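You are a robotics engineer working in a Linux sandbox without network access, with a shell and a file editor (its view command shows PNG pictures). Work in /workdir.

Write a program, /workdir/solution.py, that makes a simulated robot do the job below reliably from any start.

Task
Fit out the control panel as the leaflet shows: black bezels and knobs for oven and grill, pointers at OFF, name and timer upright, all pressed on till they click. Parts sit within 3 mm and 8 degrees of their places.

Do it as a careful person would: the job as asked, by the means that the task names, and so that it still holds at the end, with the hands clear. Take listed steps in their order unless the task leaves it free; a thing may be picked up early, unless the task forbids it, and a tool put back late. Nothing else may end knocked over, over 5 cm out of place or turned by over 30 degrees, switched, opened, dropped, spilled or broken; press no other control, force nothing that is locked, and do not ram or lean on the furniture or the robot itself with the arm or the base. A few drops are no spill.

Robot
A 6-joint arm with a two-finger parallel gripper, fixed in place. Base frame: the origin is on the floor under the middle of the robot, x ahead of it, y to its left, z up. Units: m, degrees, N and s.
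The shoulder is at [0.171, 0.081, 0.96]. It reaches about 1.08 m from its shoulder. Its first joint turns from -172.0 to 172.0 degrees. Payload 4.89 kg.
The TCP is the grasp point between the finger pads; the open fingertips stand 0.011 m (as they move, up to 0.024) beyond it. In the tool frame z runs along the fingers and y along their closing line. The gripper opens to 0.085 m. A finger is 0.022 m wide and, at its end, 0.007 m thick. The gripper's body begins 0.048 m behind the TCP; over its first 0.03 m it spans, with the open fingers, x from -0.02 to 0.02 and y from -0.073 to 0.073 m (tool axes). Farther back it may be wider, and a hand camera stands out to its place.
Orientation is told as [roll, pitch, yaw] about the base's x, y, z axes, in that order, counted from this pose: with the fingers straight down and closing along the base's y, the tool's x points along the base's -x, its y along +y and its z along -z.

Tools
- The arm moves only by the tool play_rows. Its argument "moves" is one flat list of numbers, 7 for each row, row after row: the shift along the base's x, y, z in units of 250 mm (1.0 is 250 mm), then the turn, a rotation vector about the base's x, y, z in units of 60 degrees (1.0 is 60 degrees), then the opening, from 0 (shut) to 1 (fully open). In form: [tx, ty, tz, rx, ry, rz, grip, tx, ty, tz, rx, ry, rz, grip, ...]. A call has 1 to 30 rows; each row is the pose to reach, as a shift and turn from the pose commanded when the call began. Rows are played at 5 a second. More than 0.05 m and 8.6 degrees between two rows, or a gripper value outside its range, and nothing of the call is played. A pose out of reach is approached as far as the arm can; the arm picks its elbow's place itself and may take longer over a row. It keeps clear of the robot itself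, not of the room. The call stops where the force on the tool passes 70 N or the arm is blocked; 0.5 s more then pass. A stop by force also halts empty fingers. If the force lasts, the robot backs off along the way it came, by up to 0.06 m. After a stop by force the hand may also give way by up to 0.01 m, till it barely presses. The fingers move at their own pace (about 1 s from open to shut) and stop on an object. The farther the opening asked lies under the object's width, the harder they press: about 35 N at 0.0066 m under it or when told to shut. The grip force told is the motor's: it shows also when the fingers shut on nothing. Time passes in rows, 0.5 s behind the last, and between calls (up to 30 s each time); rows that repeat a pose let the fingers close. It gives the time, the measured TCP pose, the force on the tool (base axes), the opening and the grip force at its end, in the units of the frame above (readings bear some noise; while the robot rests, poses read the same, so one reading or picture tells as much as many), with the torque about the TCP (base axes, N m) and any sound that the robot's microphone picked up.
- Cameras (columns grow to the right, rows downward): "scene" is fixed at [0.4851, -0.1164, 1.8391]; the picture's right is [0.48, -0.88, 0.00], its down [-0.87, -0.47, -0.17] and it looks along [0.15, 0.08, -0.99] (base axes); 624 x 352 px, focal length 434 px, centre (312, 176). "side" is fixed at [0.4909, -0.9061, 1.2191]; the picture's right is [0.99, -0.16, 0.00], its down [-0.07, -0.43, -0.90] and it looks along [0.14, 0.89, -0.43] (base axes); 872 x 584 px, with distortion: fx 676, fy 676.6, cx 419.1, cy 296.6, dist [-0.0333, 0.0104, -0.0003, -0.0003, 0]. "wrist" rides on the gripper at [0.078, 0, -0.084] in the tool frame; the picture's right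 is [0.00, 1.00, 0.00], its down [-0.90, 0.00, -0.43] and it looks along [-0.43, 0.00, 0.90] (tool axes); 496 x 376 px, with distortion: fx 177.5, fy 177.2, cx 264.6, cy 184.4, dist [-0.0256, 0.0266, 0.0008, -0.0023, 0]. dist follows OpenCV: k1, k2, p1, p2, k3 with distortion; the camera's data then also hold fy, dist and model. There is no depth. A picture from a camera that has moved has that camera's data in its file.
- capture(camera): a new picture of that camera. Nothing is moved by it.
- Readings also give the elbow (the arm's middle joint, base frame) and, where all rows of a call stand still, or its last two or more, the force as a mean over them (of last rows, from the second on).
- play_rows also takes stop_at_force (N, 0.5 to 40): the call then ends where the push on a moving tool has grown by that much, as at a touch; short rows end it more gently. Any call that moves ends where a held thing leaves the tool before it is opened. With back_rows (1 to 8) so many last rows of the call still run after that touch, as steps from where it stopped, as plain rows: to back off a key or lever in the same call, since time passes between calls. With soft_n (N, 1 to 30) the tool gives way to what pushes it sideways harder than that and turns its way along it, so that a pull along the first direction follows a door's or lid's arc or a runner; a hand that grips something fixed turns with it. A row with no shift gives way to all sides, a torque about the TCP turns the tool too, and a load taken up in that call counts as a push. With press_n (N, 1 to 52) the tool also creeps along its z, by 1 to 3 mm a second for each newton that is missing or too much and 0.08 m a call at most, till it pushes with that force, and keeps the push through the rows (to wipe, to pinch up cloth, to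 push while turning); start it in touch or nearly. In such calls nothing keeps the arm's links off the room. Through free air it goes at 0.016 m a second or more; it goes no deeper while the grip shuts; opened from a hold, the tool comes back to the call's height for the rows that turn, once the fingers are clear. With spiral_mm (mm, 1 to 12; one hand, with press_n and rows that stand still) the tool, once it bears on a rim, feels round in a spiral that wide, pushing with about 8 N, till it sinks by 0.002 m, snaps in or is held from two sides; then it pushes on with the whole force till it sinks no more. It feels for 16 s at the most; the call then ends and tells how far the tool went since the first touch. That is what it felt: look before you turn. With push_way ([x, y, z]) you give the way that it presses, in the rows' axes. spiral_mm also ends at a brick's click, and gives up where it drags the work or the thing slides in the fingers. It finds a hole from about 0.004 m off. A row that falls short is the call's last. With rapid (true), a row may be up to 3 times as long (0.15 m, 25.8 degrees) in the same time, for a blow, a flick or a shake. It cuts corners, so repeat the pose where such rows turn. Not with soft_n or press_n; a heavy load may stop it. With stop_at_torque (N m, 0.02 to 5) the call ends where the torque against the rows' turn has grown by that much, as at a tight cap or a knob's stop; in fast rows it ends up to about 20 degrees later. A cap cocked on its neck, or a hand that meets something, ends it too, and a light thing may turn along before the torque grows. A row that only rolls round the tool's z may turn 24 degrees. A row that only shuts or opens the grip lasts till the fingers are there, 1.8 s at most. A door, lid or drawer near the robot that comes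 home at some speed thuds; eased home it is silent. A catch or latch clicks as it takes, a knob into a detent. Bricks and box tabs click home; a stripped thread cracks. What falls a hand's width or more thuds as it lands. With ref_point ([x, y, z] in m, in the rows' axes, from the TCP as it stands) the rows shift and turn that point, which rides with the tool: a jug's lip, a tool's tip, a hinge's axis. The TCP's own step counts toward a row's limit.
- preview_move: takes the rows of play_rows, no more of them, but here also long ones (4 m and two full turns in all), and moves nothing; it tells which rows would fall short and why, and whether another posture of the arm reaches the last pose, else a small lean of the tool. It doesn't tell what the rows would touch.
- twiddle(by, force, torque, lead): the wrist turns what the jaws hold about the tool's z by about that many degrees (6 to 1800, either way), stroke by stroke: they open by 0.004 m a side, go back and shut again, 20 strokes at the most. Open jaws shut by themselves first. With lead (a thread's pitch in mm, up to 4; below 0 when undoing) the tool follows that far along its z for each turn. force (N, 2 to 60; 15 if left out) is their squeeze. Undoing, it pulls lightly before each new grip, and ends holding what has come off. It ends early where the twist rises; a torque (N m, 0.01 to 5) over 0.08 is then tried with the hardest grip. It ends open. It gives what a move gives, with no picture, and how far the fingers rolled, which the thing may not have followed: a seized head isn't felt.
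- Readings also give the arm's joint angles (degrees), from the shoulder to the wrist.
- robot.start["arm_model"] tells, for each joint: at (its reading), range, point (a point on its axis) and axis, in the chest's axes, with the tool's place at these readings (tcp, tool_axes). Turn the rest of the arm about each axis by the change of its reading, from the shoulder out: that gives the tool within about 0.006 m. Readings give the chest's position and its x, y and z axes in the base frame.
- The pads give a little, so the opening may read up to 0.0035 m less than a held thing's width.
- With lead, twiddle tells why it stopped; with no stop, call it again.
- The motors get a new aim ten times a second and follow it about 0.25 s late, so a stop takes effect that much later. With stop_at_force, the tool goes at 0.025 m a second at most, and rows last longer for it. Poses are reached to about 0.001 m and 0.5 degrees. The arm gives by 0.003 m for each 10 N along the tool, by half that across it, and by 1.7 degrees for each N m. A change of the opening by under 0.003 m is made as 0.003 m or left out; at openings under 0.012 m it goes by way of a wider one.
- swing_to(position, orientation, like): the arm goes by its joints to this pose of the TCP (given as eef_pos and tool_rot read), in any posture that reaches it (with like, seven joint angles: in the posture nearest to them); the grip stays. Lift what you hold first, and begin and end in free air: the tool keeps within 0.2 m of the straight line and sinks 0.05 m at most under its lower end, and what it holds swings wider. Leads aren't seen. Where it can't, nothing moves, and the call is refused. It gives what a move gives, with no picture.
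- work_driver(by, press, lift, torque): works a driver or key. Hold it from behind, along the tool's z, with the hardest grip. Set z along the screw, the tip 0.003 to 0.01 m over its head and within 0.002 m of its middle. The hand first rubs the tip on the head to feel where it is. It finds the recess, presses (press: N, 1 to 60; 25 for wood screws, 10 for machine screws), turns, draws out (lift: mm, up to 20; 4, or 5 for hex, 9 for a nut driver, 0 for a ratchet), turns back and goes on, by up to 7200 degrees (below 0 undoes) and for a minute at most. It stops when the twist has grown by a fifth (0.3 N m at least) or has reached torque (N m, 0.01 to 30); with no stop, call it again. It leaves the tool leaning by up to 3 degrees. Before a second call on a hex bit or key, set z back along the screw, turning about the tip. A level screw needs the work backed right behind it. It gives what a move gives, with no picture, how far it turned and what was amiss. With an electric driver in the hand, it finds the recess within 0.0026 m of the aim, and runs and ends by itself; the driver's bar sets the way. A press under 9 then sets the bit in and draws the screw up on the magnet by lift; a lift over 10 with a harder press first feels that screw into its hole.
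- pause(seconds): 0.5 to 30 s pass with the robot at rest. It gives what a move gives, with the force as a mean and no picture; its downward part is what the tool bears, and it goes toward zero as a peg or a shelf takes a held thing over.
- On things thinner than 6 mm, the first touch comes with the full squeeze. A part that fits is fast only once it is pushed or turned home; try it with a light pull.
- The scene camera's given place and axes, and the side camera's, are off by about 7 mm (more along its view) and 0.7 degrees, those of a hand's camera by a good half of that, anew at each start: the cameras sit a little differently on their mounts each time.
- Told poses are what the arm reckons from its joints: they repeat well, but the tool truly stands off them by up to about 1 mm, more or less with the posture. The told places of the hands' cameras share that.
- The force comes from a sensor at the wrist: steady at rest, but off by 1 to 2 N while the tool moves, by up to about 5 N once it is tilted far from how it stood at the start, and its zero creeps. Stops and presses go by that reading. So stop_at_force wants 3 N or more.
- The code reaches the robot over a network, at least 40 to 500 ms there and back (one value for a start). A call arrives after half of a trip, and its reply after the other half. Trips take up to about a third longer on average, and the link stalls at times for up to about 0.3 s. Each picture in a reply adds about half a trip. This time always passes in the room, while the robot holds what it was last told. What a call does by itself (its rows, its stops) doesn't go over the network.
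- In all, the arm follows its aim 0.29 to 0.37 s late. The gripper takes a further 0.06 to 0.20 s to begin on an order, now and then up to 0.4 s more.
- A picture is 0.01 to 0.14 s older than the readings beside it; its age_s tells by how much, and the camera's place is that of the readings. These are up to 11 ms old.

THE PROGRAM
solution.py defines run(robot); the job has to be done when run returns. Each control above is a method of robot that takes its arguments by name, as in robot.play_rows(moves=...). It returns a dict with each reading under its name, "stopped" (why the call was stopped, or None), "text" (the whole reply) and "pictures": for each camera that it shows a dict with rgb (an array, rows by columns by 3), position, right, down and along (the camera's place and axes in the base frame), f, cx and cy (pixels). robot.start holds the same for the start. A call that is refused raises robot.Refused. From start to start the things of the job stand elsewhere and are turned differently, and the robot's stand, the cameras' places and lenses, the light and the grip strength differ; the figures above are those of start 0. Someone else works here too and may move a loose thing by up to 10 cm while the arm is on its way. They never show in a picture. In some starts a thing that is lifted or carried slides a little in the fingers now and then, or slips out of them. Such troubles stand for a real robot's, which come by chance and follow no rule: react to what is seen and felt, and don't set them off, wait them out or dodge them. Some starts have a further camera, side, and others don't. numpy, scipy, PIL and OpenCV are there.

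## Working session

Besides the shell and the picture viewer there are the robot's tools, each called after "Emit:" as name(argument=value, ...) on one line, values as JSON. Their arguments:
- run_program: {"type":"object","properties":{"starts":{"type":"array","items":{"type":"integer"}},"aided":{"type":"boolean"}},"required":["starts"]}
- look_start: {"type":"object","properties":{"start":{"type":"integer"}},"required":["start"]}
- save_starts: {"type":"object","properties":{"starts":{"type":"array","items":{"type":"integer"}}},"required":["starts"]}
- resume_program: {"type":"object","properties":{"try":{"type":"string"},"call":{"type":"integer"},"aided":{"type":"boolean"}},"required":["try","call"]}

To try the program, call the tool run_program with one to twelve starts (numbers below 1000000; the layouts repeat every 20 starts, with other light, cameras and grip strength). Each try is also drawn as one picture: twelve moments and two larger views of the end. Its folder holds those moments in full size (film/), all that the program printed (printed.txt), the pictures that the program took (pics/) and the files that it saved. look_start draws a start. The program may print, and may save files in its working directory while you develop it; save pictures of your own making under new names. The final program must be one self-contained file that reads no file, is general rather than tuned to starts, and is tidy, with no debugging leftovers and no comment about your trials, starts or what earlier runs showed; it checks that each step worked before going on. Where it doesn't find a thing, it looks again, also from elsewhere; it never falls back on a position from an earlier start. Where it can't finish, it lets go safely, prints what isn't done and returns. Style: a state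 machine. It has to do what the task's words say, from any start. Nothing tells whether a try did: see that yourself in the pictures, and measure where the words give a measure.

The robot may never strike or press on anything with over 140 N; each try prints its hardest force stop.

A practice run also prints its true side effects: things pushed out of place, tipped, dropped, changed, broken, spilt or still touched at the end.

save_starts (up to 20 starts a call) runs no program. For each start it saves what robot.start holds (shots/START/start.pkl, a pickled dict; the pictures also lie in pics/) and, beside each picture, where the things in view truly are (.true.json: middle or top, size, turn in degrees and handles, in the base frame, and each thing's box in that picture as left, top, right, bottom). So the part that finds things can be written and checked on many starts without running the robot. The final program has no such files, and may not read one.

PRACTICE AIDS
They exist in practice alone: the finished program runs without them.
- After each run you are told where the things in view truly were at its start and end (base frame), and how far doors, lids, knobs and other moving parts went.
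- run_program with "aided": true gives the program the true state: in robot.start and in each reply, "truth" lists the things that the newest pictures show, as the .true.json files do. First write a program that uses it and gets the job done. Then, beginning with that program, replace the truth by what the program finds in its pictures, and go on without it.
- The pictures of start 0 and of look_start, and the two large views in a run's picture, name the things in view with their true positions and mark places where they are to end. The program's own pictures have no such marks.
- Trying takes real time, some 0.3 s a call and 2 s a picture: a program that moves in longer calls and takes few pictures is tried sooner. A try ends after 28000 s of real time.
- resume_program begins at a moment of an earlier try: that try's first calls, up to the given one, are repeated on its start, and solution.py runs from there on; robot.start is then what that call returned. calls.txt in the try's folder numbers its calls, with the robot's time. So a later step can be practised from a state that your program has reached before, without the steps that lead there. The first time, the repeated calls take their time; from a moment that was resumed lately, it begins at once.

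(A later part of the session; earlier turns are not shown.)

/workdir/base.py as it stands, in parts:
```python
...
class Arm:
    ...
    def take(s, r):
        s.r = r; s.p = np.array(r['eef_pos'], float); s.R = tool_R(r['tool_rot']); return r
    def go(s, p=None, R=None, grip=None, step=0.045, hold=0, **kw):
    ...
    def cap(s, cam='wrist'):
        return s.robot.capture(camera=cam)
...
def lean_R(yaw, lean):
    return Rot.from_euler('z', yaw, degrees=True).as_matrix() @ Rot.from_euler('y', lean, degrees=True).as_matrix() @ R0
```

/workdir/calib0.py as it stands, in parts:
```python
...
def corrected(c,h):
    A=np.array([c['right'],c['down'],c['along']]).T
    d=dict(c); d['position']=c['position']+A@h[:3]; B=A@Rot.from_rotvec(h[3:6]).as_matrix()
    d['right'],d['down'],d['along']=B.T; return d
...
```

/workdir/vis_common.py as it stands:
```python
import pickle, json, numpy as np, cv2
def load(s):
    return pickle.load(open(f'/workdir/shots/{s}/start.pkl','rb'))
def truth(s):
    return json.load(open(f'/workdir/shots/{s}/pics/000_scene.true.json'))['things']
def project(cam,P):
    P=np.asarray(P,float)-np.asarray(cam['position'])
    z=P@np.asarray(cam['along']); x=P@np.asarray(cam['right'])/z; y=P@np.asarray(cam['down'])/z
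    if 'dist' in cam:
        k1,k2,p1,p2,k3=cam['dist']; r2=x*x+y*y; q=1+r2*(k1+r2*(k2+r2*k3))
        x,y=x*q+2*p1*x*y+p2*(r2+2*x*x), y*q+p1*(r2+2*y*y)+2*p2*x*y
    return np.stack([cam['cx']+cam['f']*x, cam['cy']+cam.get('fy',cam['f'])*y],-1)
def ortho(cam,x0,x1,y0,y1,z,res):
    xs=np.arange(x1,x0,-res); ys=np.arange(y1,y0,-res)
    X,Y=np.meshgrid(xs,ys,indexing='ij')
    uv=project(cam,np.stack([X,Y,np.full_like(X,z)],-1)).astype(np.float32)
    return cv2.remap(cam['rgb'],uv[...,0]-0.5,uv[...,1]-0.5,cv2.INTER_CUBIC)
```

View /workdir/v/a.png

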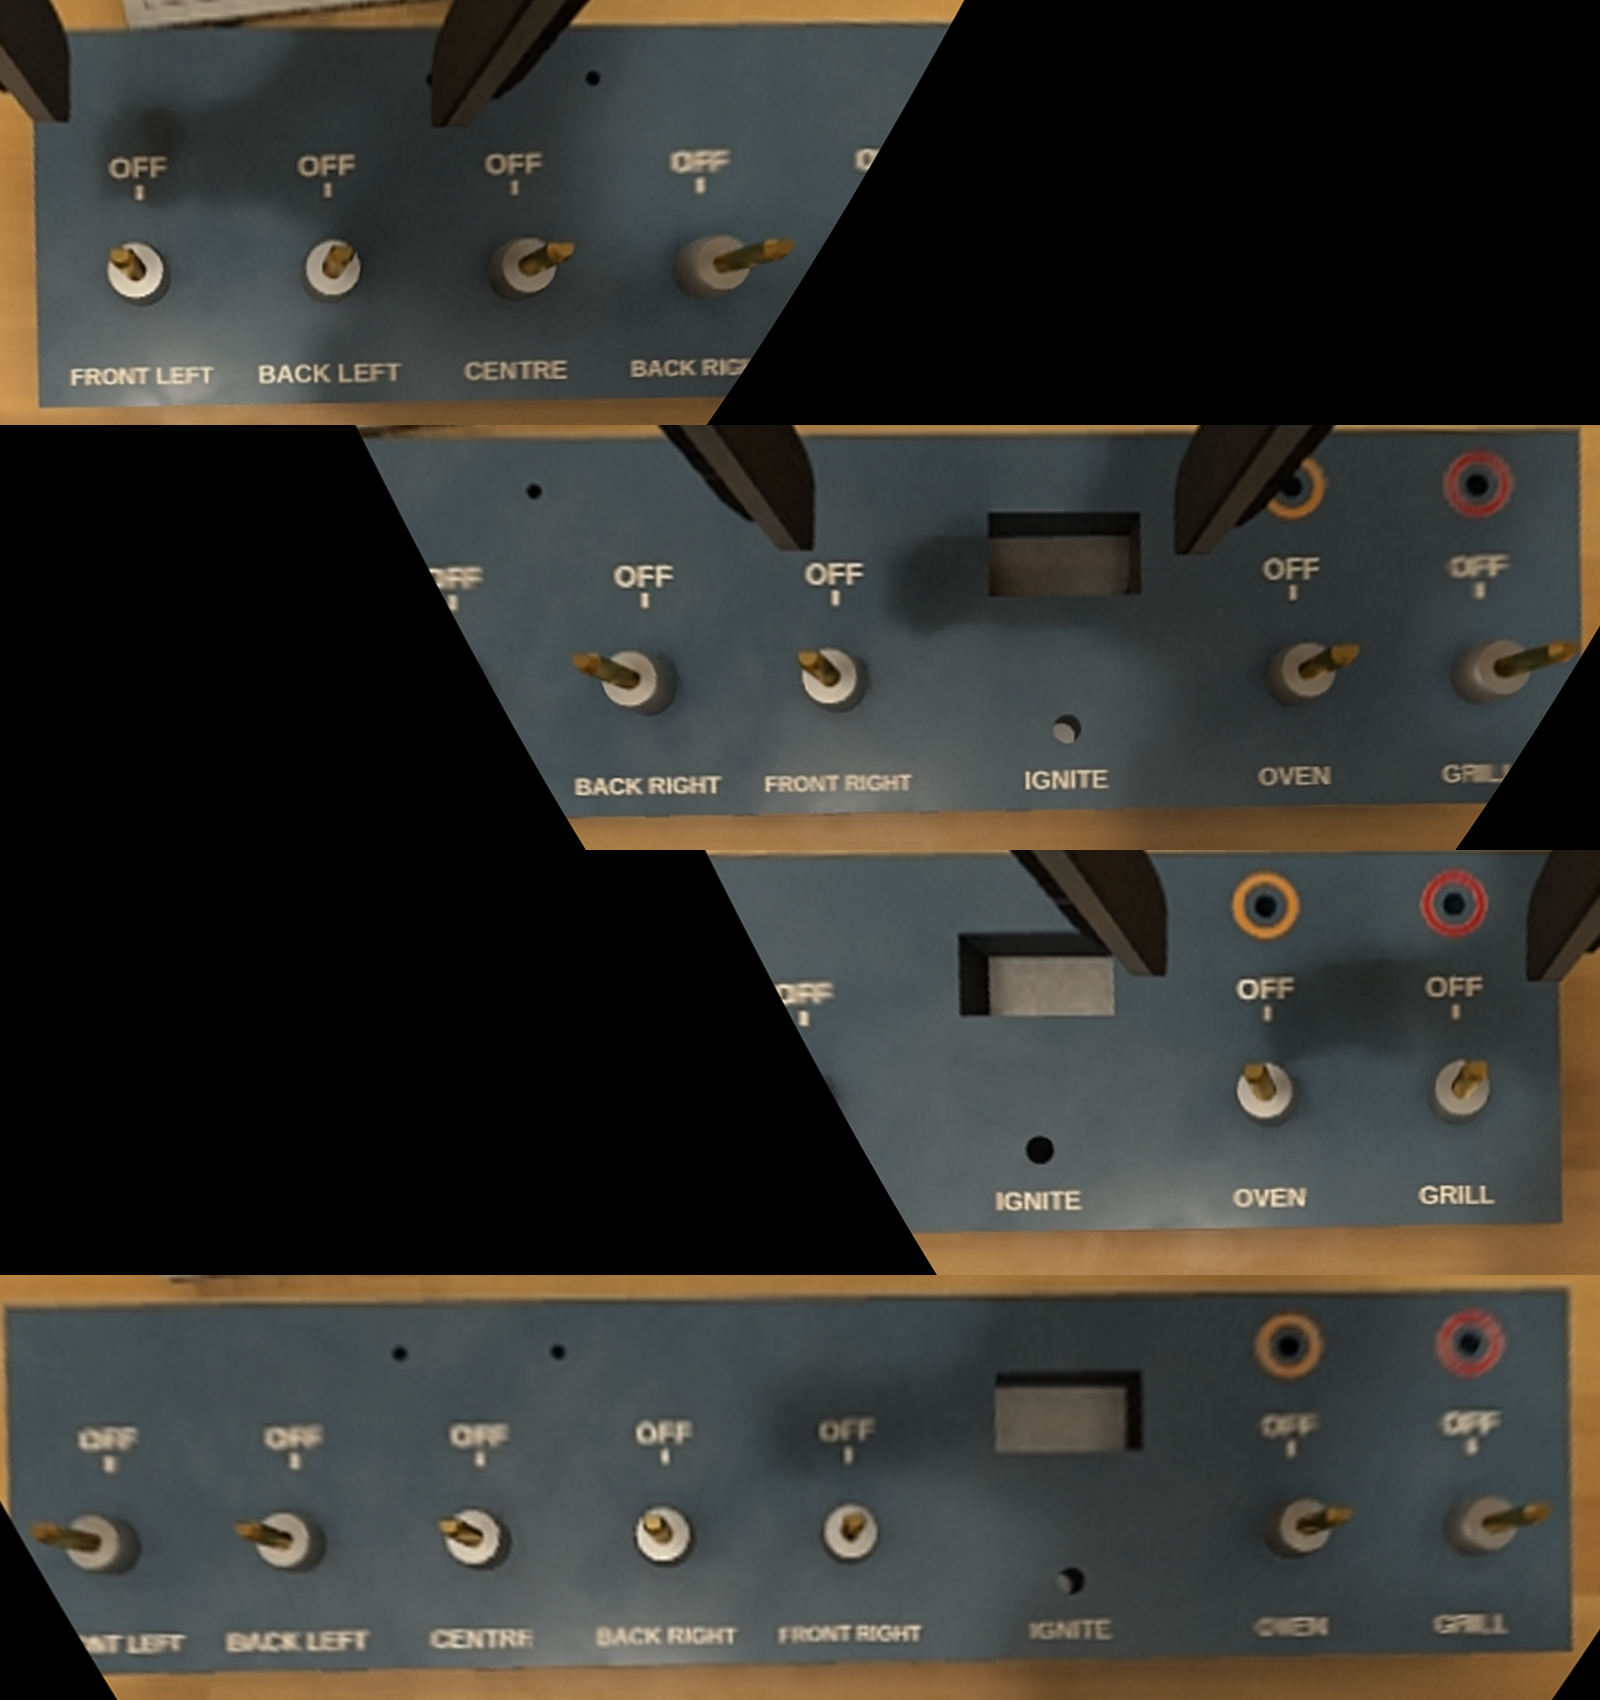

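```bash
cd /workdir; cat > calib1.py <<'E'
from calib0 import *
from scipy import ndimage as ndi
SP=np.array([-260,-189.6,-118,-47.5,22.6,192,261.6])*1e-3
F=[(u,0.0096,0.0012,0.003,1) for u in SP]+[(u,0.0188,0.011,0.004,1) for u in SP]+[(u,-0.0594,w,0.0035,1) for u,w in zip(SP,(.027,.027,.0195,.027,.027,.014,.014))]+[(0.108,-0.0594,.016,.0035,1)]
F+=[(-0.149,0.051,.003,.003,-1),(-0.088,0.051,.003,.003,-1),(0.192,0.051,.0125,.0125,2),(0.2616,0.051,.0125,.0125,2)]
F=np.array(F)
def world(pose,uv):
    c,s=np.cos(pose[3]),np.sin(pose[3]); uv=np.asarray(uv)
    return np.stack([pose[0]+c*uv[...,0]-s*uv[...,1],pose[1]+s*uv[...,0]+c*uv[...,1],pose[2]+0*uv[...,0]],-1)
def rect(c,pose,res=0.0005):
    us=np.arange(-0.32,0.32,res); vs=np.arange(-0.09,0.09,res); U,V=np.meshgrid(us,vs)
    W=world(pose,np.stack([U,V],-1)); uv=project(c,W).astype(np.float32)-0.5
    ok=((W-c['position'])@c['along']>0.55*np.linalg.norm(W-c['position'],axis=-1))&(uv[...,0]>3)&(uv[...,0]<492)&(uv[...,1]>3)&(uv[...,1]<372)
    im=cv2.remap(c['rgb'],uv[...,0],uv[...,1],cv2.INTER_CUBIC); return im,ok,U,V,uv
def observe(c,pose,F,wide):
    im,ok,U,V,uv=rect(c,pose); res=0.0005
    g=im[...,0]; bg=cv2.medianBlur(g,41).astype(np.float32)+8; m=(g-bg+8)/bg
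    du=dv=0
    if wide:
        T=np.zeros_like(m)
        for u,v,a,b,k in F:
            if k==1: T[(abs(U-u)<a)&(abs(V-v)<b)]=1
        n=36; sc=cv2.matchTemplate((np.clip(m,0,0.8)*ok*(abs(V)<0.075)).astype(np.float32),T[n:-n,n:-n],cv2.TM_CCORR)
        j,i=np.unravel_index(sc.argmax(),sc.shape); du,dv=(i-n)*res,(j-n)*res
    out=[]
    for n,(u,v,a,b,k) in enumerate(F):
        p=np.array([u+du,v+dv]); good=True
        for it in range(4):
            w=(abs(U-p[0])<a+0.004)&(abs(V-p[1])<b+(0.0017 if k==1 else 0.003))
            if not ok[w].all() or not w.any(): good=False;break
            x=m[w]*(1 if k>0 else -1)
            if k==2: x=np.clip((im[...,0].astype(float)-im[...,2])[w]/(im[w].sum(-1)+20),0,None)
            x=np.clip(x-0.15*x.max(),0,None)
            if x.max()<0.1 or (k>0 and np.percentile(m[w],5)<-0.35 and k==1): good=False;break
            p=np.array([U[w]@x,V[w]@x])/x.sum()
        if good and np.hypot(p[0]-u-du,p[1]-v-dv)<(0.005 if wide else 0.002):
            px=project(c,world(pose,p))
            if px[1]<200 or 0: out.append((n,px))
    return out
if __name__=='__main__':
  for s,pc in ((4,[0.824,-0.034,0.781,np.radians(-89)]),(12,[0.926,-0.066,0.781,np.radians(-91)])):
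    o=[c for c in pickle.load(open(f'runs/004_start{s}/out.pkl','rb')) if c['tag']=='panel']
    h=np.zeros(6); pose=np.array(pc); G=F.copy()
    for rnd in range(4):
        obs=[observe(corrected(c,h),pose,G,rnd==0) for c in o]
        def res(x):
            r=[]; P=world(np.r_[pose[:2],x[6],pose[3]],G[:,:2]+x[7:].reshape(-1,2))
            for c,ob in zip(o,obs):
                if ob: r.append((project(corrected(c,x[:6]),P[[n for n,_ in ob]])-np.array([p for _,p in ob])).ravel())
            return np.concatenate(r+[x[7:]*5,x[:3]*10])
        f=least_squares(res,np.r_[h,pose[2],np.zeros(len(G)*2)],loss='soft_l1',f_scale=0.3,x_scale=0.001)
        h=f.x[:6]; pose[2]=f.x[6]; G[:,:2]+=f.x[7:].reshape(-1,2)
        print([len(b) for b in obs],np.round(h[:3]*1e3,2),np.round(np.degrees(h[3:]),2),pose[2],np.median(abs(f.fun)),f.fun.std())
    a=np.polyfit(G[:14,0],G[:14,1]-np.r_[[0]*7,[0.009]*7],1)[0]
    Q=G[:,:2]@np.array([[1,-a],[a,1]]); print(np.degrees(a)); print(np.round(Q.T*1e3,1))
    pose[3]+=a
    pickle.dump((h,pose),open(f'cal{s}.pkl','wb'))
E
python3 calib1.py
```

```text
[6, 6, 2, 2, 1, 8, 18, 8, 5, 2, 3] [-0.36  0.1   7.35] [ 0.29 -0.28 -0.63] 0.7792913941322336 0.06646948074795489 0.7858688910889363
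[6, 5, 2, 3, 6, 8, 17, 8, 5, 3, 3] [-0.49 -0.06  7.36] [ 0.28 -0.26 -0.62] 0.7788122437723448 0.03355628194370297 0.3815481320695692
[6, 4, 2, 3, 6, 8, 18, 8, 5, 3, 3] [-0.46  0.07  7.36] [ 0.32 -0.27 -0.61] 0.7787233752970355 0.04086658056746728 0.3336051716205072
[6, 4, 2, 3, 6, 8, 18, 8, 5, 3, 3] [-0.45  0.08  7.36] [ 0.32 -0.27 -0.61] 0.7787218182338614 0.04262785729247298 0.3327401011955121
0.1729371915483009
[[-259.6 -189.7 -119.8  -49.6   20.4  190.4  261.6 -260.3 -190.3 -121.
   -50.6   19.2  189.2  261.7 -260.2 -188.2 -118.6  -50.1   21.3  191.2
   258.9  104.2 -149.8  -89.7  190.2  260.5]
 [   9.3    9.8   10.1   10.4   10.4   11.2    8.8   19.3   19.4   19.6
    19.8   20.2   20.6   18.   -58.6  -58.2  -57.9  -57.8  -57.6  -56.9
   -56.8  -57.2   50.4   50.7   50.7   51.2]]
[0, 0, 2, 2, 8, 7, 8, 5, 3, 0, 0] [ -4.23   6.55 -23.57] [-0.32  0.03 -0.1 ] 0.8036729098559593 0.0059936023006499275 0.14806460941320504
[0, 0, 2, 2, 8, 7, 8, 5, 3, 0, 0] [ -4.21   6.33 -23.15] [-0.32  0.02 -0.1 ] 0.803210153086368 4.968993205467441e-05 0.14887560606875352
[0, 0, 2, 2, 8, 7, 8, 5, 3, 0, 0] [ -4.21   6.2  -22.89] [-0.32  0.02 -0.1 ] 0.8029185725562493 1.7472403030045818e-05 0.14871429610373074
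[0, 0, 2, 2, 8, 7, 8, 5, 3, 0, 0] [ -4.21   6.27 -23.02] [-0.32  0.02 -0.1 ] 0.8030613290227232 8.162921651137368e-06 0.1488956816305088
-0.010966777574281428
[[-259.5 -189.6 -119.7  -49.6   22.6  190.6  260.8 -260.  -190.3 -120.6
   -50.5   22.6  189.8  259.6 -260.5 -191.8 -120.6  -50.5   20.4  190.6
   258.9  104.2 -149.   -89.6  190.7  260.5]
 [   9.8    9.9   10.1    9.9    9.6    9.8    9.8   18.8   19.3   19.5
    19.4   18.8   19.3   19.2  -58.   -58.2  -58.   -58.2  -58.2  -58.5
   -58.5  -58.3   51.    50.4   49.5   49.3]]/workdir/calib1.py:12: RuntimeWarning: overflow encountered in cast
  W=world(pose,np.stack([U,V],-1)); uv=project(c,W).astype(np.float32)-0.5
```

```bash
cd /workdir; cat > hand0.py <<'E'
from calib0 import *
import itertools, math
def tip(w): return math.sqrt(0.0575**2-(w/2-0.0057)**2)-0.033
def hand_hulls(w):
    t=tip(w); h=w/2; H=[]
    def ext(x,prof,s): return np.array([(sx*x,s*y,z) for sx in (-1,1) for y,z in prof])
    a=math.atan2(h-0.0057,t+0.033)-0.70
    dy,dz=0.0306+0.0315*math.cos(a)+0.0038*math.sin(a),-0.0835-0.0315*math.sin(a)-0.0038*math.cos(a)
    for s in (-1,1):
        H.append(ext(0.011,[(h,t),(h+0.0075,t),(h+0.0075,t-0.0375),(h,t-0.0375)],s))
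        H.append(ext(0.008,[(h+0.0075,t-0.006),(h+0.013,t-0.007),(h+0.015,t-0.036),(h+0.0075,t-0.038)],s))
        H.append(ext(0.0195,[(h+0.001,t-0.041),(h+0.006,t-0.038),(h+0.014,t-0.041),(h+0.014,t-0.049),(0.019,-0.081),(0.007,-0.081),(0.007,-0.074)],s))
        H.append(ext(0.0145,[(h+0.008,t-0.038),(h+0.03,t-0.045),(h+0.032,t-0.052),(dy+0.007,dz+0.002),(dy,dz-0.007),(dy-0.012,dz),(h+0.012,t-0.052)],s))
    H.append(ext(0.015,[(-0.02,-0.047),(0.02,-0.047),(0.043,-0.08),(0.037,-0.095),(-0.037,-0.095),(-0.043,-0.08)],1))
    return H
def hand_mask(c,w,grow=3):
    p,R=c['pose']; m=np.zeros(c['rgb'].shape[:2],np.uint8)
    for V in hand_hulls(w):
        W=p+V@R.T; W=np.concatenate([(W[:,None]*k+W[None]*(1-k)).reshape(-1,3) for k in (0.5,0.25)])
        d=W-c['position']; ok=d@c['along']>0.5*np.linalg.norm(d,axis=1)
        if ok.sum()>2: cv2.fillConvexPoly(m,cv2.convexHull(np.round(project(c,W[ok])).astype(np.int32)),1)
    return cv2.dilate(m,np.ones((2*grow+1,)*2,np.uint8))
if __name__=='__main__':
    o=pickle.load(open('runs/004_start4/out.pkl','rb')); h,pose=pickle.load(open('cal4.pkl','rb'))
    ims=[]
    for c in [c for c in o if c['tag']=='handw'][:4]:
        c=corrected(c,h); im=np.clip(255*(c['rgb']/255.)**0.6,0,255).astype(np.uint8); m=hand_mask(c,c['w'],0); im=cv2.resize(im,None,fx=1.5,fy=1.5); m=cv2.resize(m,None,fx=1.5,fy=1.5)
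        cv2.drawContours(im,cv2.findContours(m,cv2.RETR_LIST,cv2.CHAIN_APPROX_NONE)[0],-1,(0,255,0),1); ims.append(im[200:])
    cv2.imwrite('v/a.png',np.vstack([np.hstack(ims[:2]),np.hstack(ims[2:])])[...,::-1])
E
python3 - <<'E'
import re
s=open('/workdir/calib1.py').read()
s=s.replace("from calib0 import *","from hand0 import *")
s=s.replace("im=cv2.remap(c['rgb'],uv[...,0],uv[...,1],cv2.INTER_CUBIC); return","ok&=cv2.remap(hand_mask(c,c['w'],5),uv[...,0],uv[...,1],cv2.INTER_NEAREST)==0\n    im=cv2.remap(c['rgb'],uv[...,0],uv[...,1],cv2.INTER_CUBIC); return")
s=s.replace("px[1]<200 or 0","True").replace("SP=np.array([-260,-189.6,-118,-47.5,22.6,192,261.6])","SP=np.array([-260,-190,-120,-50,20,190,260])").replace("(0.108,","(0.105,").replace("0.192,","0.19,").replace("0.2616","0.26").replace("-0.149","-0.15").replace("-0.088","-0.09").replace("-0.0594","-0.058").replace("0.051","0.05")
s=s.replace("uv=project(c,W).astype","uv=np.clip(project(c,W),-999,999).astype").replace("0.781","0.779")
open('/workdir/calib1.py','w').write(s)
E
python3 calib1.py; python3 hand0.py
```

```text
[8, 6, 3, 7, 7, 9, 11, 10, 6, 5, 8] [-0.69  0.16  7.02] [ 0.29 -0.2  -0.6 ] 0.7788570935298657 0.06627616847816853 0.49935898907216664
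[10, 11, 11, 9, 11, 10, 22, 12, 8, 8, 10] [-0.56  0.34  7.05] [ 0.34 -0.23 -0.58] 0.7791006438620678 0.07011244491823732 0.27425300720648954
[10, 11, 11, 9, 12, 10, 23, 12, 8, 8, 10] [-0.56  0.34  7.01] [ 0.33 -0.23 -0.58] 0.7791419891431118 0.073894474511917 0.29624300662571307
[10, 11, 11, 9, 12, 10, 23, 12, 8, 8, 10] [-0.55  0.34  7.01] [ 0.33 -0.23 -0.58] 0.779139871429731 0.0723929137721484 0.2964561827010102
0.3694329605020918
[[-259.7 -189.7 -119.8  -49.7   20.1  190.5  260.6 -260.4 -190.2 -121.
   -50.7   19.1  189.2  259.7 -260.4 -188.4 -118.8  -49.5   21.   191.
   258.7  104.  -149.7  -89.7  190.5  260.5]
 [  10.4   10.4   10.5   10.5   10.4   10.5   10.4   20.1   20.    20.
    19.9   20.    19.9   20.   -56.3  -57.5  -57.5  -57.5  -57.6  -57.5
   -57.7  -57.5   51.    50.9   50.    50.1]]
[9, 10, 7, 10, 12, 11, 21, 11, 5, 1, 2] [-4.13 -3.84 -1.2 ] [-0.24  0.03 -0.12] 0.778926331699192 0.05849886692965356 0.18168600039802113
[11, 13, 10, 11, 14, 10, 23, 12, 5, 1, 2] [-4.11 -3.86 -1.17] [-0.25  0.02 -0.12] 0.7788986959491735 0.059457116652311015 0.1906035063843893
[11, 13, 10, 11, 14, 10, 23, 12, 5, 1, 2] [-4.11 -3.85 -1.18] [-0.25  0.02 -0.12] 0.7789012640860842 0.058730105517781794 0.1909373649911533
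[11, 13, 10, 11, 14, 10, 23, 12, 5, 1, 2] [-4.11 -3.85 -1.18] [-0.25  0.02 -0.12] 0.7789018901778373 0.059926871536390536 0.1908399002057049
-0.0043587758602701785
[[-259.7 -189.8 -119.9  -49.7   20.2  190.5  260.7 -261.  -190.4 -120.8
   -50.6   19.2  189.5  259.6 -261.6 -192.1 -120.4  -50.7   19.1  190.5
   258.8  103.9 -149.6  -89.7  190.5  260.5]
 [   9.6    9.7    9.9    9.8    9.8    9.7    9.9   19.5   19.4   19.4
    19.3   19.5   19.4   19.3  -58.1  -58.4  -58.2  -58.3  -58.4  -58.4
   -58.4  -58.3   50.2   50.2   49.4   49.4]]
```

View /workdir/v/a.png

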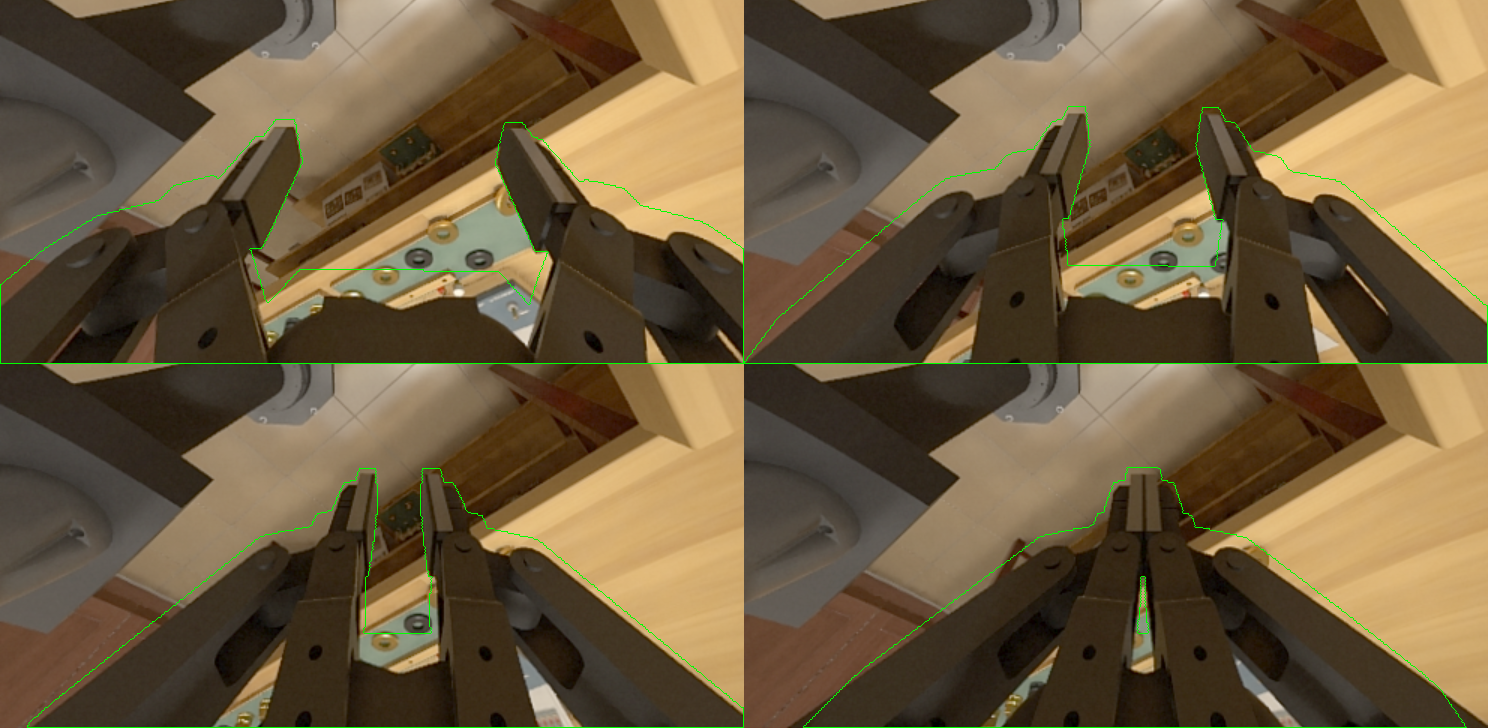

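```bash
cd /workdir; cat > t2.py <<'E'
from hand0 import *
o=pickle.load(open('runs/004_start4/out.pkl','rb')); h,pose=pickle.load(open('cal4.pkl','rb'))
V=[corrected(c,h) for c in o if c['tag'] in('s1','s2')]
rows=[]
for (x,y,z) in ((0.69,0.14,0.766),(0.675,-0.02,0.77),(0.675,-0.36,0.76),(0.675,-0.49,0.768)):
    vs=sorted(V,key=lambda c:np.linalg.norm(c['position'][:2]-[x,y]))[:4]; ims=[]
    for c in vs:
        im=ortho(c,x-0.05,x+0.05,y-0.06,y+0.06,z,0.00025)[:400,:480].copy()
        for k in range(-4,5,2):
            for j in range(-4,5,2): cv2.circle(im,(240+k*40,200+j*40),2 if k or j else 3,(0,255,255),-1)
        ims.append(im)
    rows.append(np.hstack(ims))
cv2.imwrite('v/a.png',np.vstack(rows)[...,::-1])
E
python3 t2.py
```

```text
(no output)
```

View /workdir/v/a.png

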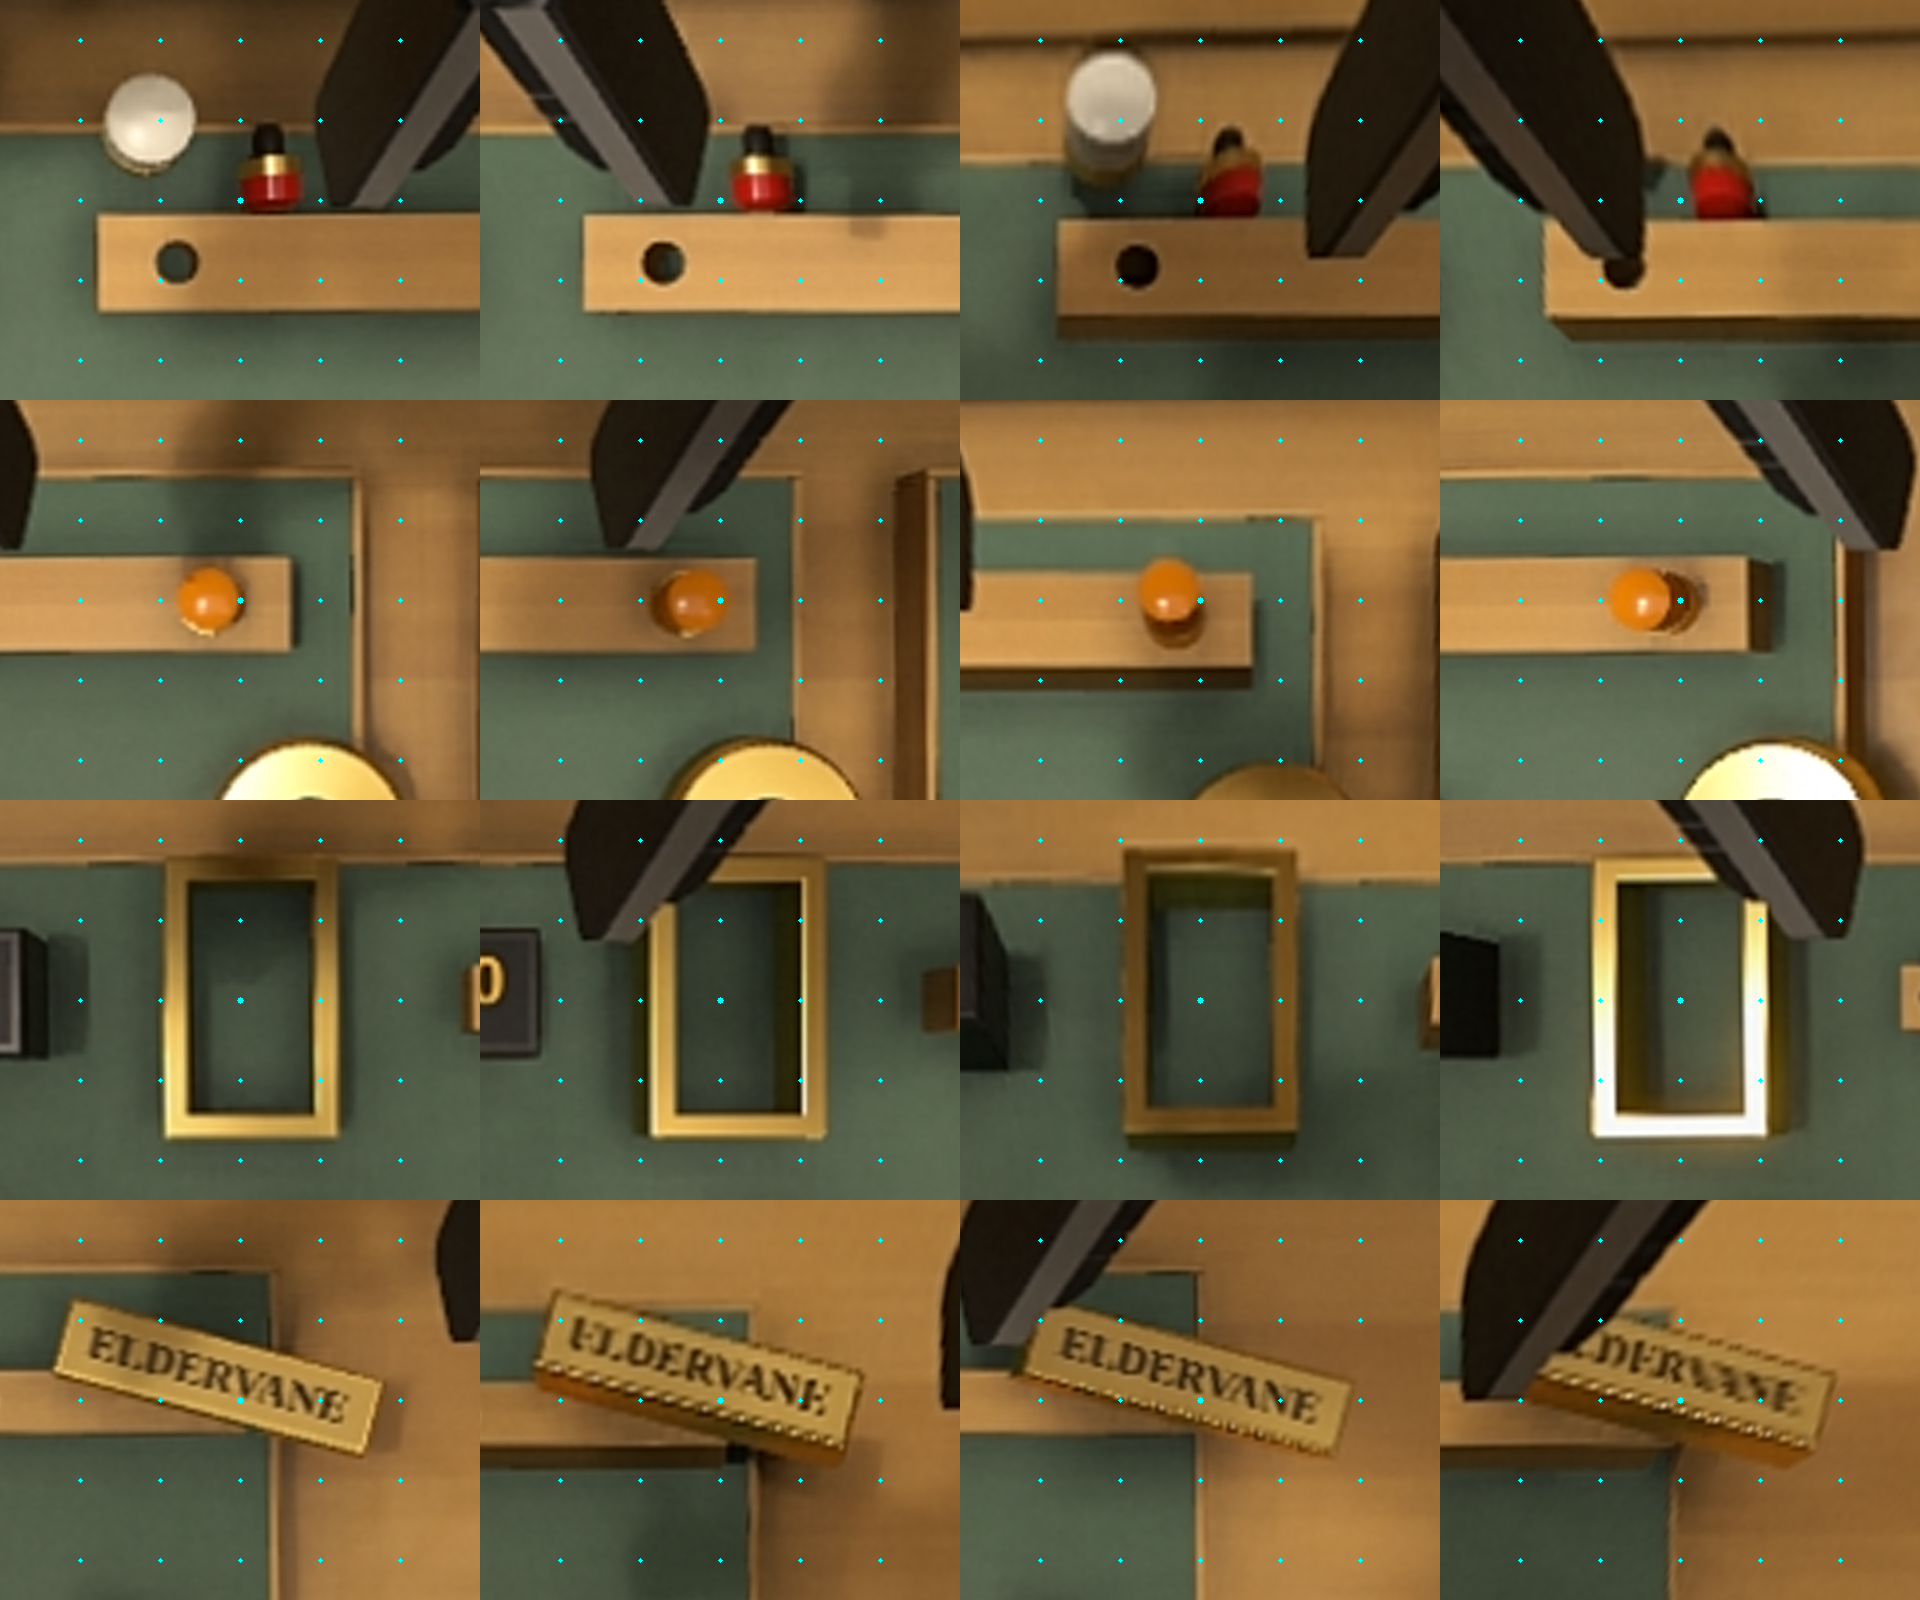

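```bash
cd /workdir; cat >> base.py <<'E'
def tip(w): return math.sqrt(0.0575**2-(w/2-0.0057)**2)-0.033
def brief(tag,r):
    extra=[l for l in r['text'].split('\n') if l.split(':')[0] not in ('time_s','eef_pos','tool_rot','force','ft_torque','gripper_width','finger_force','joint angles','elbow','chest position','chest axes',"joints allow a turn about the tool's z of")]
    print(tag,r['time_s'],r['eef_pos'],r['tool_rot'],'F',r['force'],'w',r['gripper_width'],r['finger_force'],extra)
E
cat base.py > solution.py; cat >> solution.py <<'E'
def run(robot):
    a = Arm(robot); out=[]
    s=robot.start['pictures']['side']; head=math.degrees(math.atan2(s['along'][1],s['along'][0]))
    yaw0=-88.63; c,sn=math.cos(math.radians(yaw0)),math.sin(math.radians(yaw0))
    def W(u,v): u+=0.0003; v+=0.0004; return np.array([0.824+c*u-sn*v,-0.034+sn*u+c*v])
    def snap(tag,cam='wrist'):
        k=a.cap(cam)['pictures'][cam]; k['pose']=(a.p,a.R); k['tag']=tag; k['w']=a.r['gripper_width']; out.append(k)
    def job(name,xy,zt,yaw,w,uv,yawp,dz):
        R=lean_R(yaw,0); z=zt+tip(w)
        a.go([*xy,0.88],R,grip=min(1,(w+0.012)/0.085)); a.go([*xy,z],R,hold=1); snap(name+'_pre')
        brief(name+' shut',a.go(grip=0)); snap(name+'_grip')
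        a.go([*xy,0.9]); snap(name+'_up')
        a.go([0.45,0.3,1.0],lean_R(head,0))
        for y,l in ((0,25),(0,75),(50,25)):
            Rr=lean_R(head,l)@Rot.from_euler('z',y,degrees=True).as_matrix()
            a.go(s['position']+0.15*s['along']-Rr[:,2]*tip(w),Rr,hold=2); snap(name+'_show','side')
        a.go([0.45,0.3,1.0],lean_R(head,0))
        t=W(*uv); R=lean_R(yawp,0)
        a.go([*t,0.9],R); a.go([*t,z+dz+0.028],R); snap(name+'_over')
        r=a.go([*t,z+dz-0.003],R,stop_at_force=5); brief(name+' touch (seat %.4f)'%(z+dz),r)
        r=a.take(robot.play_rows(moves=[0,0,0,0,0,0,0]*5,press_n=30,spiral_mm=4)); brief(name+' spiral',r); snap(name+'_in')
        brief(name+' open',a.go(grip=min(1,(w+0.01)/0.085))); a.go([*t,0.86]); snap(name+'_done')
    job('button',(0.708,0.163),0.763,0,0.021,(0.105,-0.037),0,0.017)
    job('orange',(0.675,-0.012),0.7655,0,0.015,(0.19,0.05),0,0.015)
    job('timer',(0.674,-0.283),0.7665,-90,0.03,(0.105,0.027),-88.63,0.014)
    job('name',(0.680,-0.4855),0.7635,-105,0.019,(-0.12,0.05),-88.63,0.017)
    job('frame',(0.675,-0.3625),0.7545,0,0.043,(0.105,0.027),-88.63,0.027)
    job('bezel',(0.596,0.071),0.7545,-90,0.054,(-0.26,-0.02),-60,0.027)
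    job('knob',(0.597,-0.295),0.768,-35,0.011,(-0.26,-0.02),1.37,0.036)
    pickle.dump(out,open('out.pkl','wb'))
E
```

```text
(no output)
```

Emit:
run_program(starts=[4])

```text
start 4: the program ran to its end; ended at 313 s after 168 calls; force stops 0; side effects: cp timer on the floor; picture: runs/005_start4/film.png
truly, at the start (base frame, m): blue control panel middle [0.824, -0.034, 0.77], turned -89.0 degrees; brass bezel middle [0.573, 0.367, 0.755], turned -81.0 degrees; brass bezel middle [0.566, 0.235, 0.756], turned -99.0 degrees; brass bezel middle [0.596, 0.071, 0.756], turned -90.0 degrees; brass bezel middle [0.612, -0.038, 0.756], turned -28.0 degrees; brass bezel middle [0.708, 0.358, 0.754], turned -34.0 degrees; black bezel middle [0.596, 0.155, 0.756], turned -90.0 degrees; black bezel middle [0.674, 0.239, 0.756], turned -90.0 degrees; timer module middle [0.674, -0.283, 0.763], turned -90.0 degrees; brass pointer knob middle [0.597, -0.126, 0.766], turned -70.0 degrees; brass pointer knob middle [0.597, -0.295, 0.766], turned -125.0 degrees; brass pointer knob middle [0.597, -0.378, 0.766], turned -30.0 degrees; brass pointer knob middle [0.675, -0.127, 0.766], turned -100.0 degrees; brass pointer knob middle [0.674, -0.2, 0.766], turned -160.0 degrees; black pointer knob middle [0.597, -0.21, 0.766], turned -55.0 degrees; black pointer knob middle [0.597, -0.463, 0.766], turned -110.0 degrees
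truly, at the end (base frame, m): blue control panel middle [0.824, -0.034, 0.77], turned -89.0 degrees; brass bezel middle [0.573, 0.367, 0.755], turned -81.0 degrees; brass bezel middle [0.566, 0.235, 0.756], turned -99.0 degrees; brass bezel middle [0.796, 0.225, 0.782], turned -67.0 degrees; brass bezel middle [0.612, -0.038, 0.756], turned -28.0 degrees; brass bezel middle [0.708, 0.358, 0.754], turned -34.0 degrees; black bezel middle [0.596, 0.155, 0.756], turned -90.0 degrees; black bezel middle [0.674, 0.239, 0.756], turned -90.0 degrees; timer module middle [0.51, 0.635, 0.015], turned 76.0 degrees; brass pointer knob middle [0.597, -0.126, 0.766], turned -70.0 degrees; brass pointer knob middle [0.797, 0.225, 0.801], turned -89.0 degrees; brass pointer knob middle [0.597, -0.378, 0.766], turned -30.0 degrees; brass pointer knob middle [0.675, -0.127, 0.766], turned -100.0 degrees; brass pointer knob middle [0.674, -0.2, 0.766], turned -160.0 degrees; black pointer knob middle [0.597, -0.21, 0.766], turned -55.0 degrees; black pointer knob middle [0.597, -0.463, 0.766], turned -110.0 degrees
.8097] [3.0, 0.2, -89.1] F [-0.1, -0.8, -0.6] w 0.0283 0.1 ['mean force: [-0.13, -0.44, 0.05]']
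frame shut 185.6 [0.6755, -0.3622, 0.7768] [-0.1, 0.0, -0.2] F [0.2, -0.6, 0.0] w 0.0429 37.6 ['mean force: [0.16, -0.23, 0.11]']
frame touch (seat 0.8038) 211.1 [0.854, -0.1378, 0.8044] [-0.1, 0.0, -88.9] F [0.4, -0.6, 0.5] w 0.0429 37.0 ["stopped in row 1: the force on the tool changed by as much as was asked; the commanded pose now lies on the row's line, as far along as the tool got"]
frame spiral 228.5 [0.8545, -0.1421, 0.8005] [-0.8, 0.1, -88.8] F [0.5, 1.1, 8.1] w 0.0429 37.6 ['mean force: [-0.47, 0.14, 8.6]', 'the tool went since the first touch: [0.0004, -0.0042, -0.0035]']
frame open 231.0 [0.8543, -0.142, 0.8004] [-0.8, 0.1, -88.9] F [-0.3, -0.1, 0.1] w 0.0528 0.1 ['mean force: [-0.11, -0.08, 1.13]']
bezel shut 239.1 [0.5963, 0.0706, 0.7751] [0.1, 0.3, -89.9] F [-0.2, -0.1, 0.2] w 0.0541 37.4 ['mean force: [-0.23, 0.01, 0.12]']
bezel touch (seat 0.8019) 261.6 [0.7971, 0.2249, 0.8055] [-0.1, -0.1, -60.1] F [-2.7, 0.0, -1.9] w 0.0536 37.1 ["stopped in row 1: the force on the tool changed by as much as was asked; the commanded pose now lies on the row's line, as far along as the tool got"]
bezel spiral 268.5 [0.7961, 0.2245, 0.7995] [0.2, -0.2, -59.9] F [0.0, 0.0, -0.1] w 0.0536 35.7 ['mean force: [-1.74, -0.56, 7.44]', 'the tool went since the first touch: [-0.0011, -0.0005, -0.0031]', 'stopped in row 5: it sank and bears again, or is held from two sides; the commanded pose is now the measured one']
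bezel open 270.2 [0.796, 0.2246, 0.7999] [0.2, -0.2, -59.9] F [-0.3, -0.1, 0.1] w 0.0645 0.1 ['mean force: [-0.32, 0.03, -0.16]']
knob shut 278.4 [0.597, -0.2943, 0.7926] [0.0, -0.2, -34.9] F [-0.6, -0.1, 0.1] w 0.0127 37.4 ['mean force: [-0.37, -0.05, 0.36]']
knob touch (seat 0.8285) 302.7 [0.7972, 0.225, 0.8292] [0.0, 0.2, 1.3] F [-0.7, 0.0, 1.2] w 0.0127 38.2 ["stopped in row 1: the force on the tool changed by as much as was asked; the commanded pose now lies on the row's line, as far along as the tool got"]
knob spiral 310.2 [0.7967, 0.2247, 0.8279] [0.6, -0.6, 1.3] F [-0.1, 0.5, 2.1] w 0.0127 37.9 ['mean force: [-2.19, -0.69, 8.19]', 'the tool went since the first touch: [-0.0008, -0.0002, -0.0012]', 'heard: snap', 'stopped in row 5: it sank and bears again, or is held from two sides; the commanded pose is now the measured one']
knob open 311.6 [0.7966, 0.2247, 0.8278] [0.5, -0.7, 1.3] F [0.0, 0.4, 0.2] w 0.0213 0.0 ['mean force: [-0.06, 0.08, 0.31]']
```

```bash
cd /workdir; head -18 runs/005_start4/printed.txt | cut -c1-330; cat > t3.py <<'E'
from hand0 import *
o=pickle.load(open('runs/005_start4/out.pkl','rb'))
S=[c for c in o if c['tag'].endswith('show')]
ims=[]
for c in S:
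    p,R=c['pose']; u=project(c,p+R[:,2]*0.024).astype(int); n=c['tag'][:-5]
    r=100 if n in('button','orange') else 200 if n in ('name','frame') else 160
    im=cv2.getRectSubPix(c['rgb'],(2*r,2*r),(float(u[0]),float(u[1]))); im=cv2.resize(im,(470,470),interpolation=cv2.INTER_CUBIC)
    cv2.putText(im,'%s %.4f mm/px'%(n,((p+R[:,2]*0.024-c['position'])@c['along'])/c['f']*2*r/470*1e3),(5,20),0,0.6,(0,255,0),1); ims.append(im)
G=np.vstack([np.hstack(ims[k::3][:4]) for k in range(3)]); cv2.imwrite('v/a.png',G[...,::-1])
G=np.vstack([np.hstack(ims[k::3][4:]) for k in range(3)]); cv2.imwrite('v/b.png',G[...,::-1])
E
python3 t3.py
```

```text
button shut 7.3 [0.7083, 0.1623, 0.7873] [0.0, 0.0, 0.1] F [0.1, -0.3, 0.5] w 0.0216 38.2 ['mean force: [0.14, -0.44, 0.32]']
button touch (seat 0.8043) 30.6 [0.7903, -0.1405, 0.8137] [0.2, 0.0, 0.1] F [0.0, -0.1, 1.2] w 0.0213 37.4 ["stopped in row 1: the force on the tool changed by as much as was asked; the commanded pose now lies on the row's line, as far along as the tool got"]
button spiral 35.6 [0.7881, -0.1404, 0.8047] [0.4, 0.4, 0.0] F [-3.6, -1.2, 3.3] w 0.0208 37.6 ['mean force: [-1.51, -0.02, 8.73]', 'the tool went since the first touch: [-0.0021, 0.0001, -0.009]', 'heard: snap', 'stopped in row 5: it sank and bears again, or is held from two sides; the commanded pose is now the measured one']
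button open 37.6 [0.7881, -0.1404, 0.8047] [0.5, 0.4, 0.1] F [0.0, -0.4, 0.2] w 0.0317 0.0 ['mean force: [-0.2, -0.63, 0.4]']
orange shut 44.0 [0.6758, -0.012, 0.7902] [-0.1, 0.0, 0.0] F [0.4, -1.1, 0.7] w 0.0148 37.6 ['mean force: [0.1, -0.98, 0.61]']
orange touch (seat 0.8050) 68.4 [0.8795, -0.2229, 0.8071] [0.1, -0.2, 0.3] F [-0.2, -0.6, 0.8] w 0.0148 37.3 ["stopped in row 1: the force on the tool changed by as much as was asked; the commanded pose now lies on the row's line, as far along as the tool got"]
orange spiral 76.1 [0.8783, -0.2236, 0.8059] [1.0, -1.5, 0.5] F [-0.8, -0.3, 2.0] w 0.0148 37.8 ['mean force: [-0.24, 0.14, 8.26]', 'the tool went since the first touch: [-0.0009, -0.0007, -0.0011]', 'heard: snap', 'stopped in row 5: it sank and bears again, or is held from two sides; the commanded pose is now the measured one']
orange open 77.7 [0.8783, -0.2238, 0.805] [1.1, -1.5, 0.5] F [0.0, -0.4, -0.2] w 0.0252 0.0 ['mean force: [-0.2, 0.09, 0.56]']
timer shut 85.5 [0.6741, -0.2827, 0.7907] [-0.2, -0.1, -89.9] F [0.0, 0.1, 0.6] w 0.0299 38.4 ['mean force: [-0.09, -0.15, 0.36]']
timer touch (seat 0.8042) 111.9 [0.8542, -0.1388, 0.801] [0.0, 0.3, -88.5] F [-0.3, -0.6, -0.3] w 0.0 28.6 []
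timer spiral 130.0 [0.8487, -0.1376, 0.7899] [0.9, 0.2, -88.9] F [10.9, 6.6, 6.2] w 0.0 29.1 ['mean force: [6.0, 3.75, 7.5]', 'the tool went since the first touch: [-0.0053, 0.0009, 0.0]']
timer open 133.1 [0.8483, -0.1375, 0.7922] [0.9, 0.1, -88.9] F [-1.3, 0.6, 5.8] w 0.0437 0.0 ['mean force: [-0.53, 0.01, 3.5]']
name shut 141.6 [0.6799, -0.4854, 0.7877] [-0.2, 0.0, -104.8] F [0.0, -0.3, 0.3] w 0.02 38.2 ['mean force: [-0.43, -0.32, 0.08]']
name touch (seat 0.8049) 166.9 [0.8712, 0.0868, 0.808] [0.0, 0.0, -88.9] F [-0.3, -0.3, 0.9] w 0.02 38.4 ["stopped in row 1: the force on the tool changed by as much as was asked; the commanded pose now lies on the row's line, as far along as the tool got"]
name spiral 174.8 [0.8704, 0.0867, 0.8095] [2.8, 0.1, -89.1] F [-1.3, 0.0, 2.6] w 0.0192 38.2 ['mean force: [0.62, -0.71, 8.13]', 'the tool went since the first touch: [-0.0009, -0.0005, 0.0016]', 'stopped in row 5: it sank and bears again, or is held from two sides; the commanded pose is now the measured one']
name open 176.7 [0.8703, 0.0868, 0.8097] [3.0, 0.2, -89.1] F [-0.1, -0.8, -0.6] w 0.0283 0.1 ['mean force: [-0.13, -0.44, 0.05]']
frame shut 185.6 [0.6755, -0.3622, 0.7768] [-0.1, 0.0, -0.2] F [0.2, -0.6, 0.0] w 0.0429 37.6 ['mean force: [0.16, -0.23, 0.11]']
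frame touch (seat 0.8038) 211.1 [0.854, -0.1378, 0.8044] [-0.1, 0.0, -88.9] F [0.4, -0.6, 0.5] w 0.0429 37.0 ["stopped in row 1: the force on the tool changed by as much as was asked; the commanded pose now lies on the row's line, as far along as the tool got"]
```

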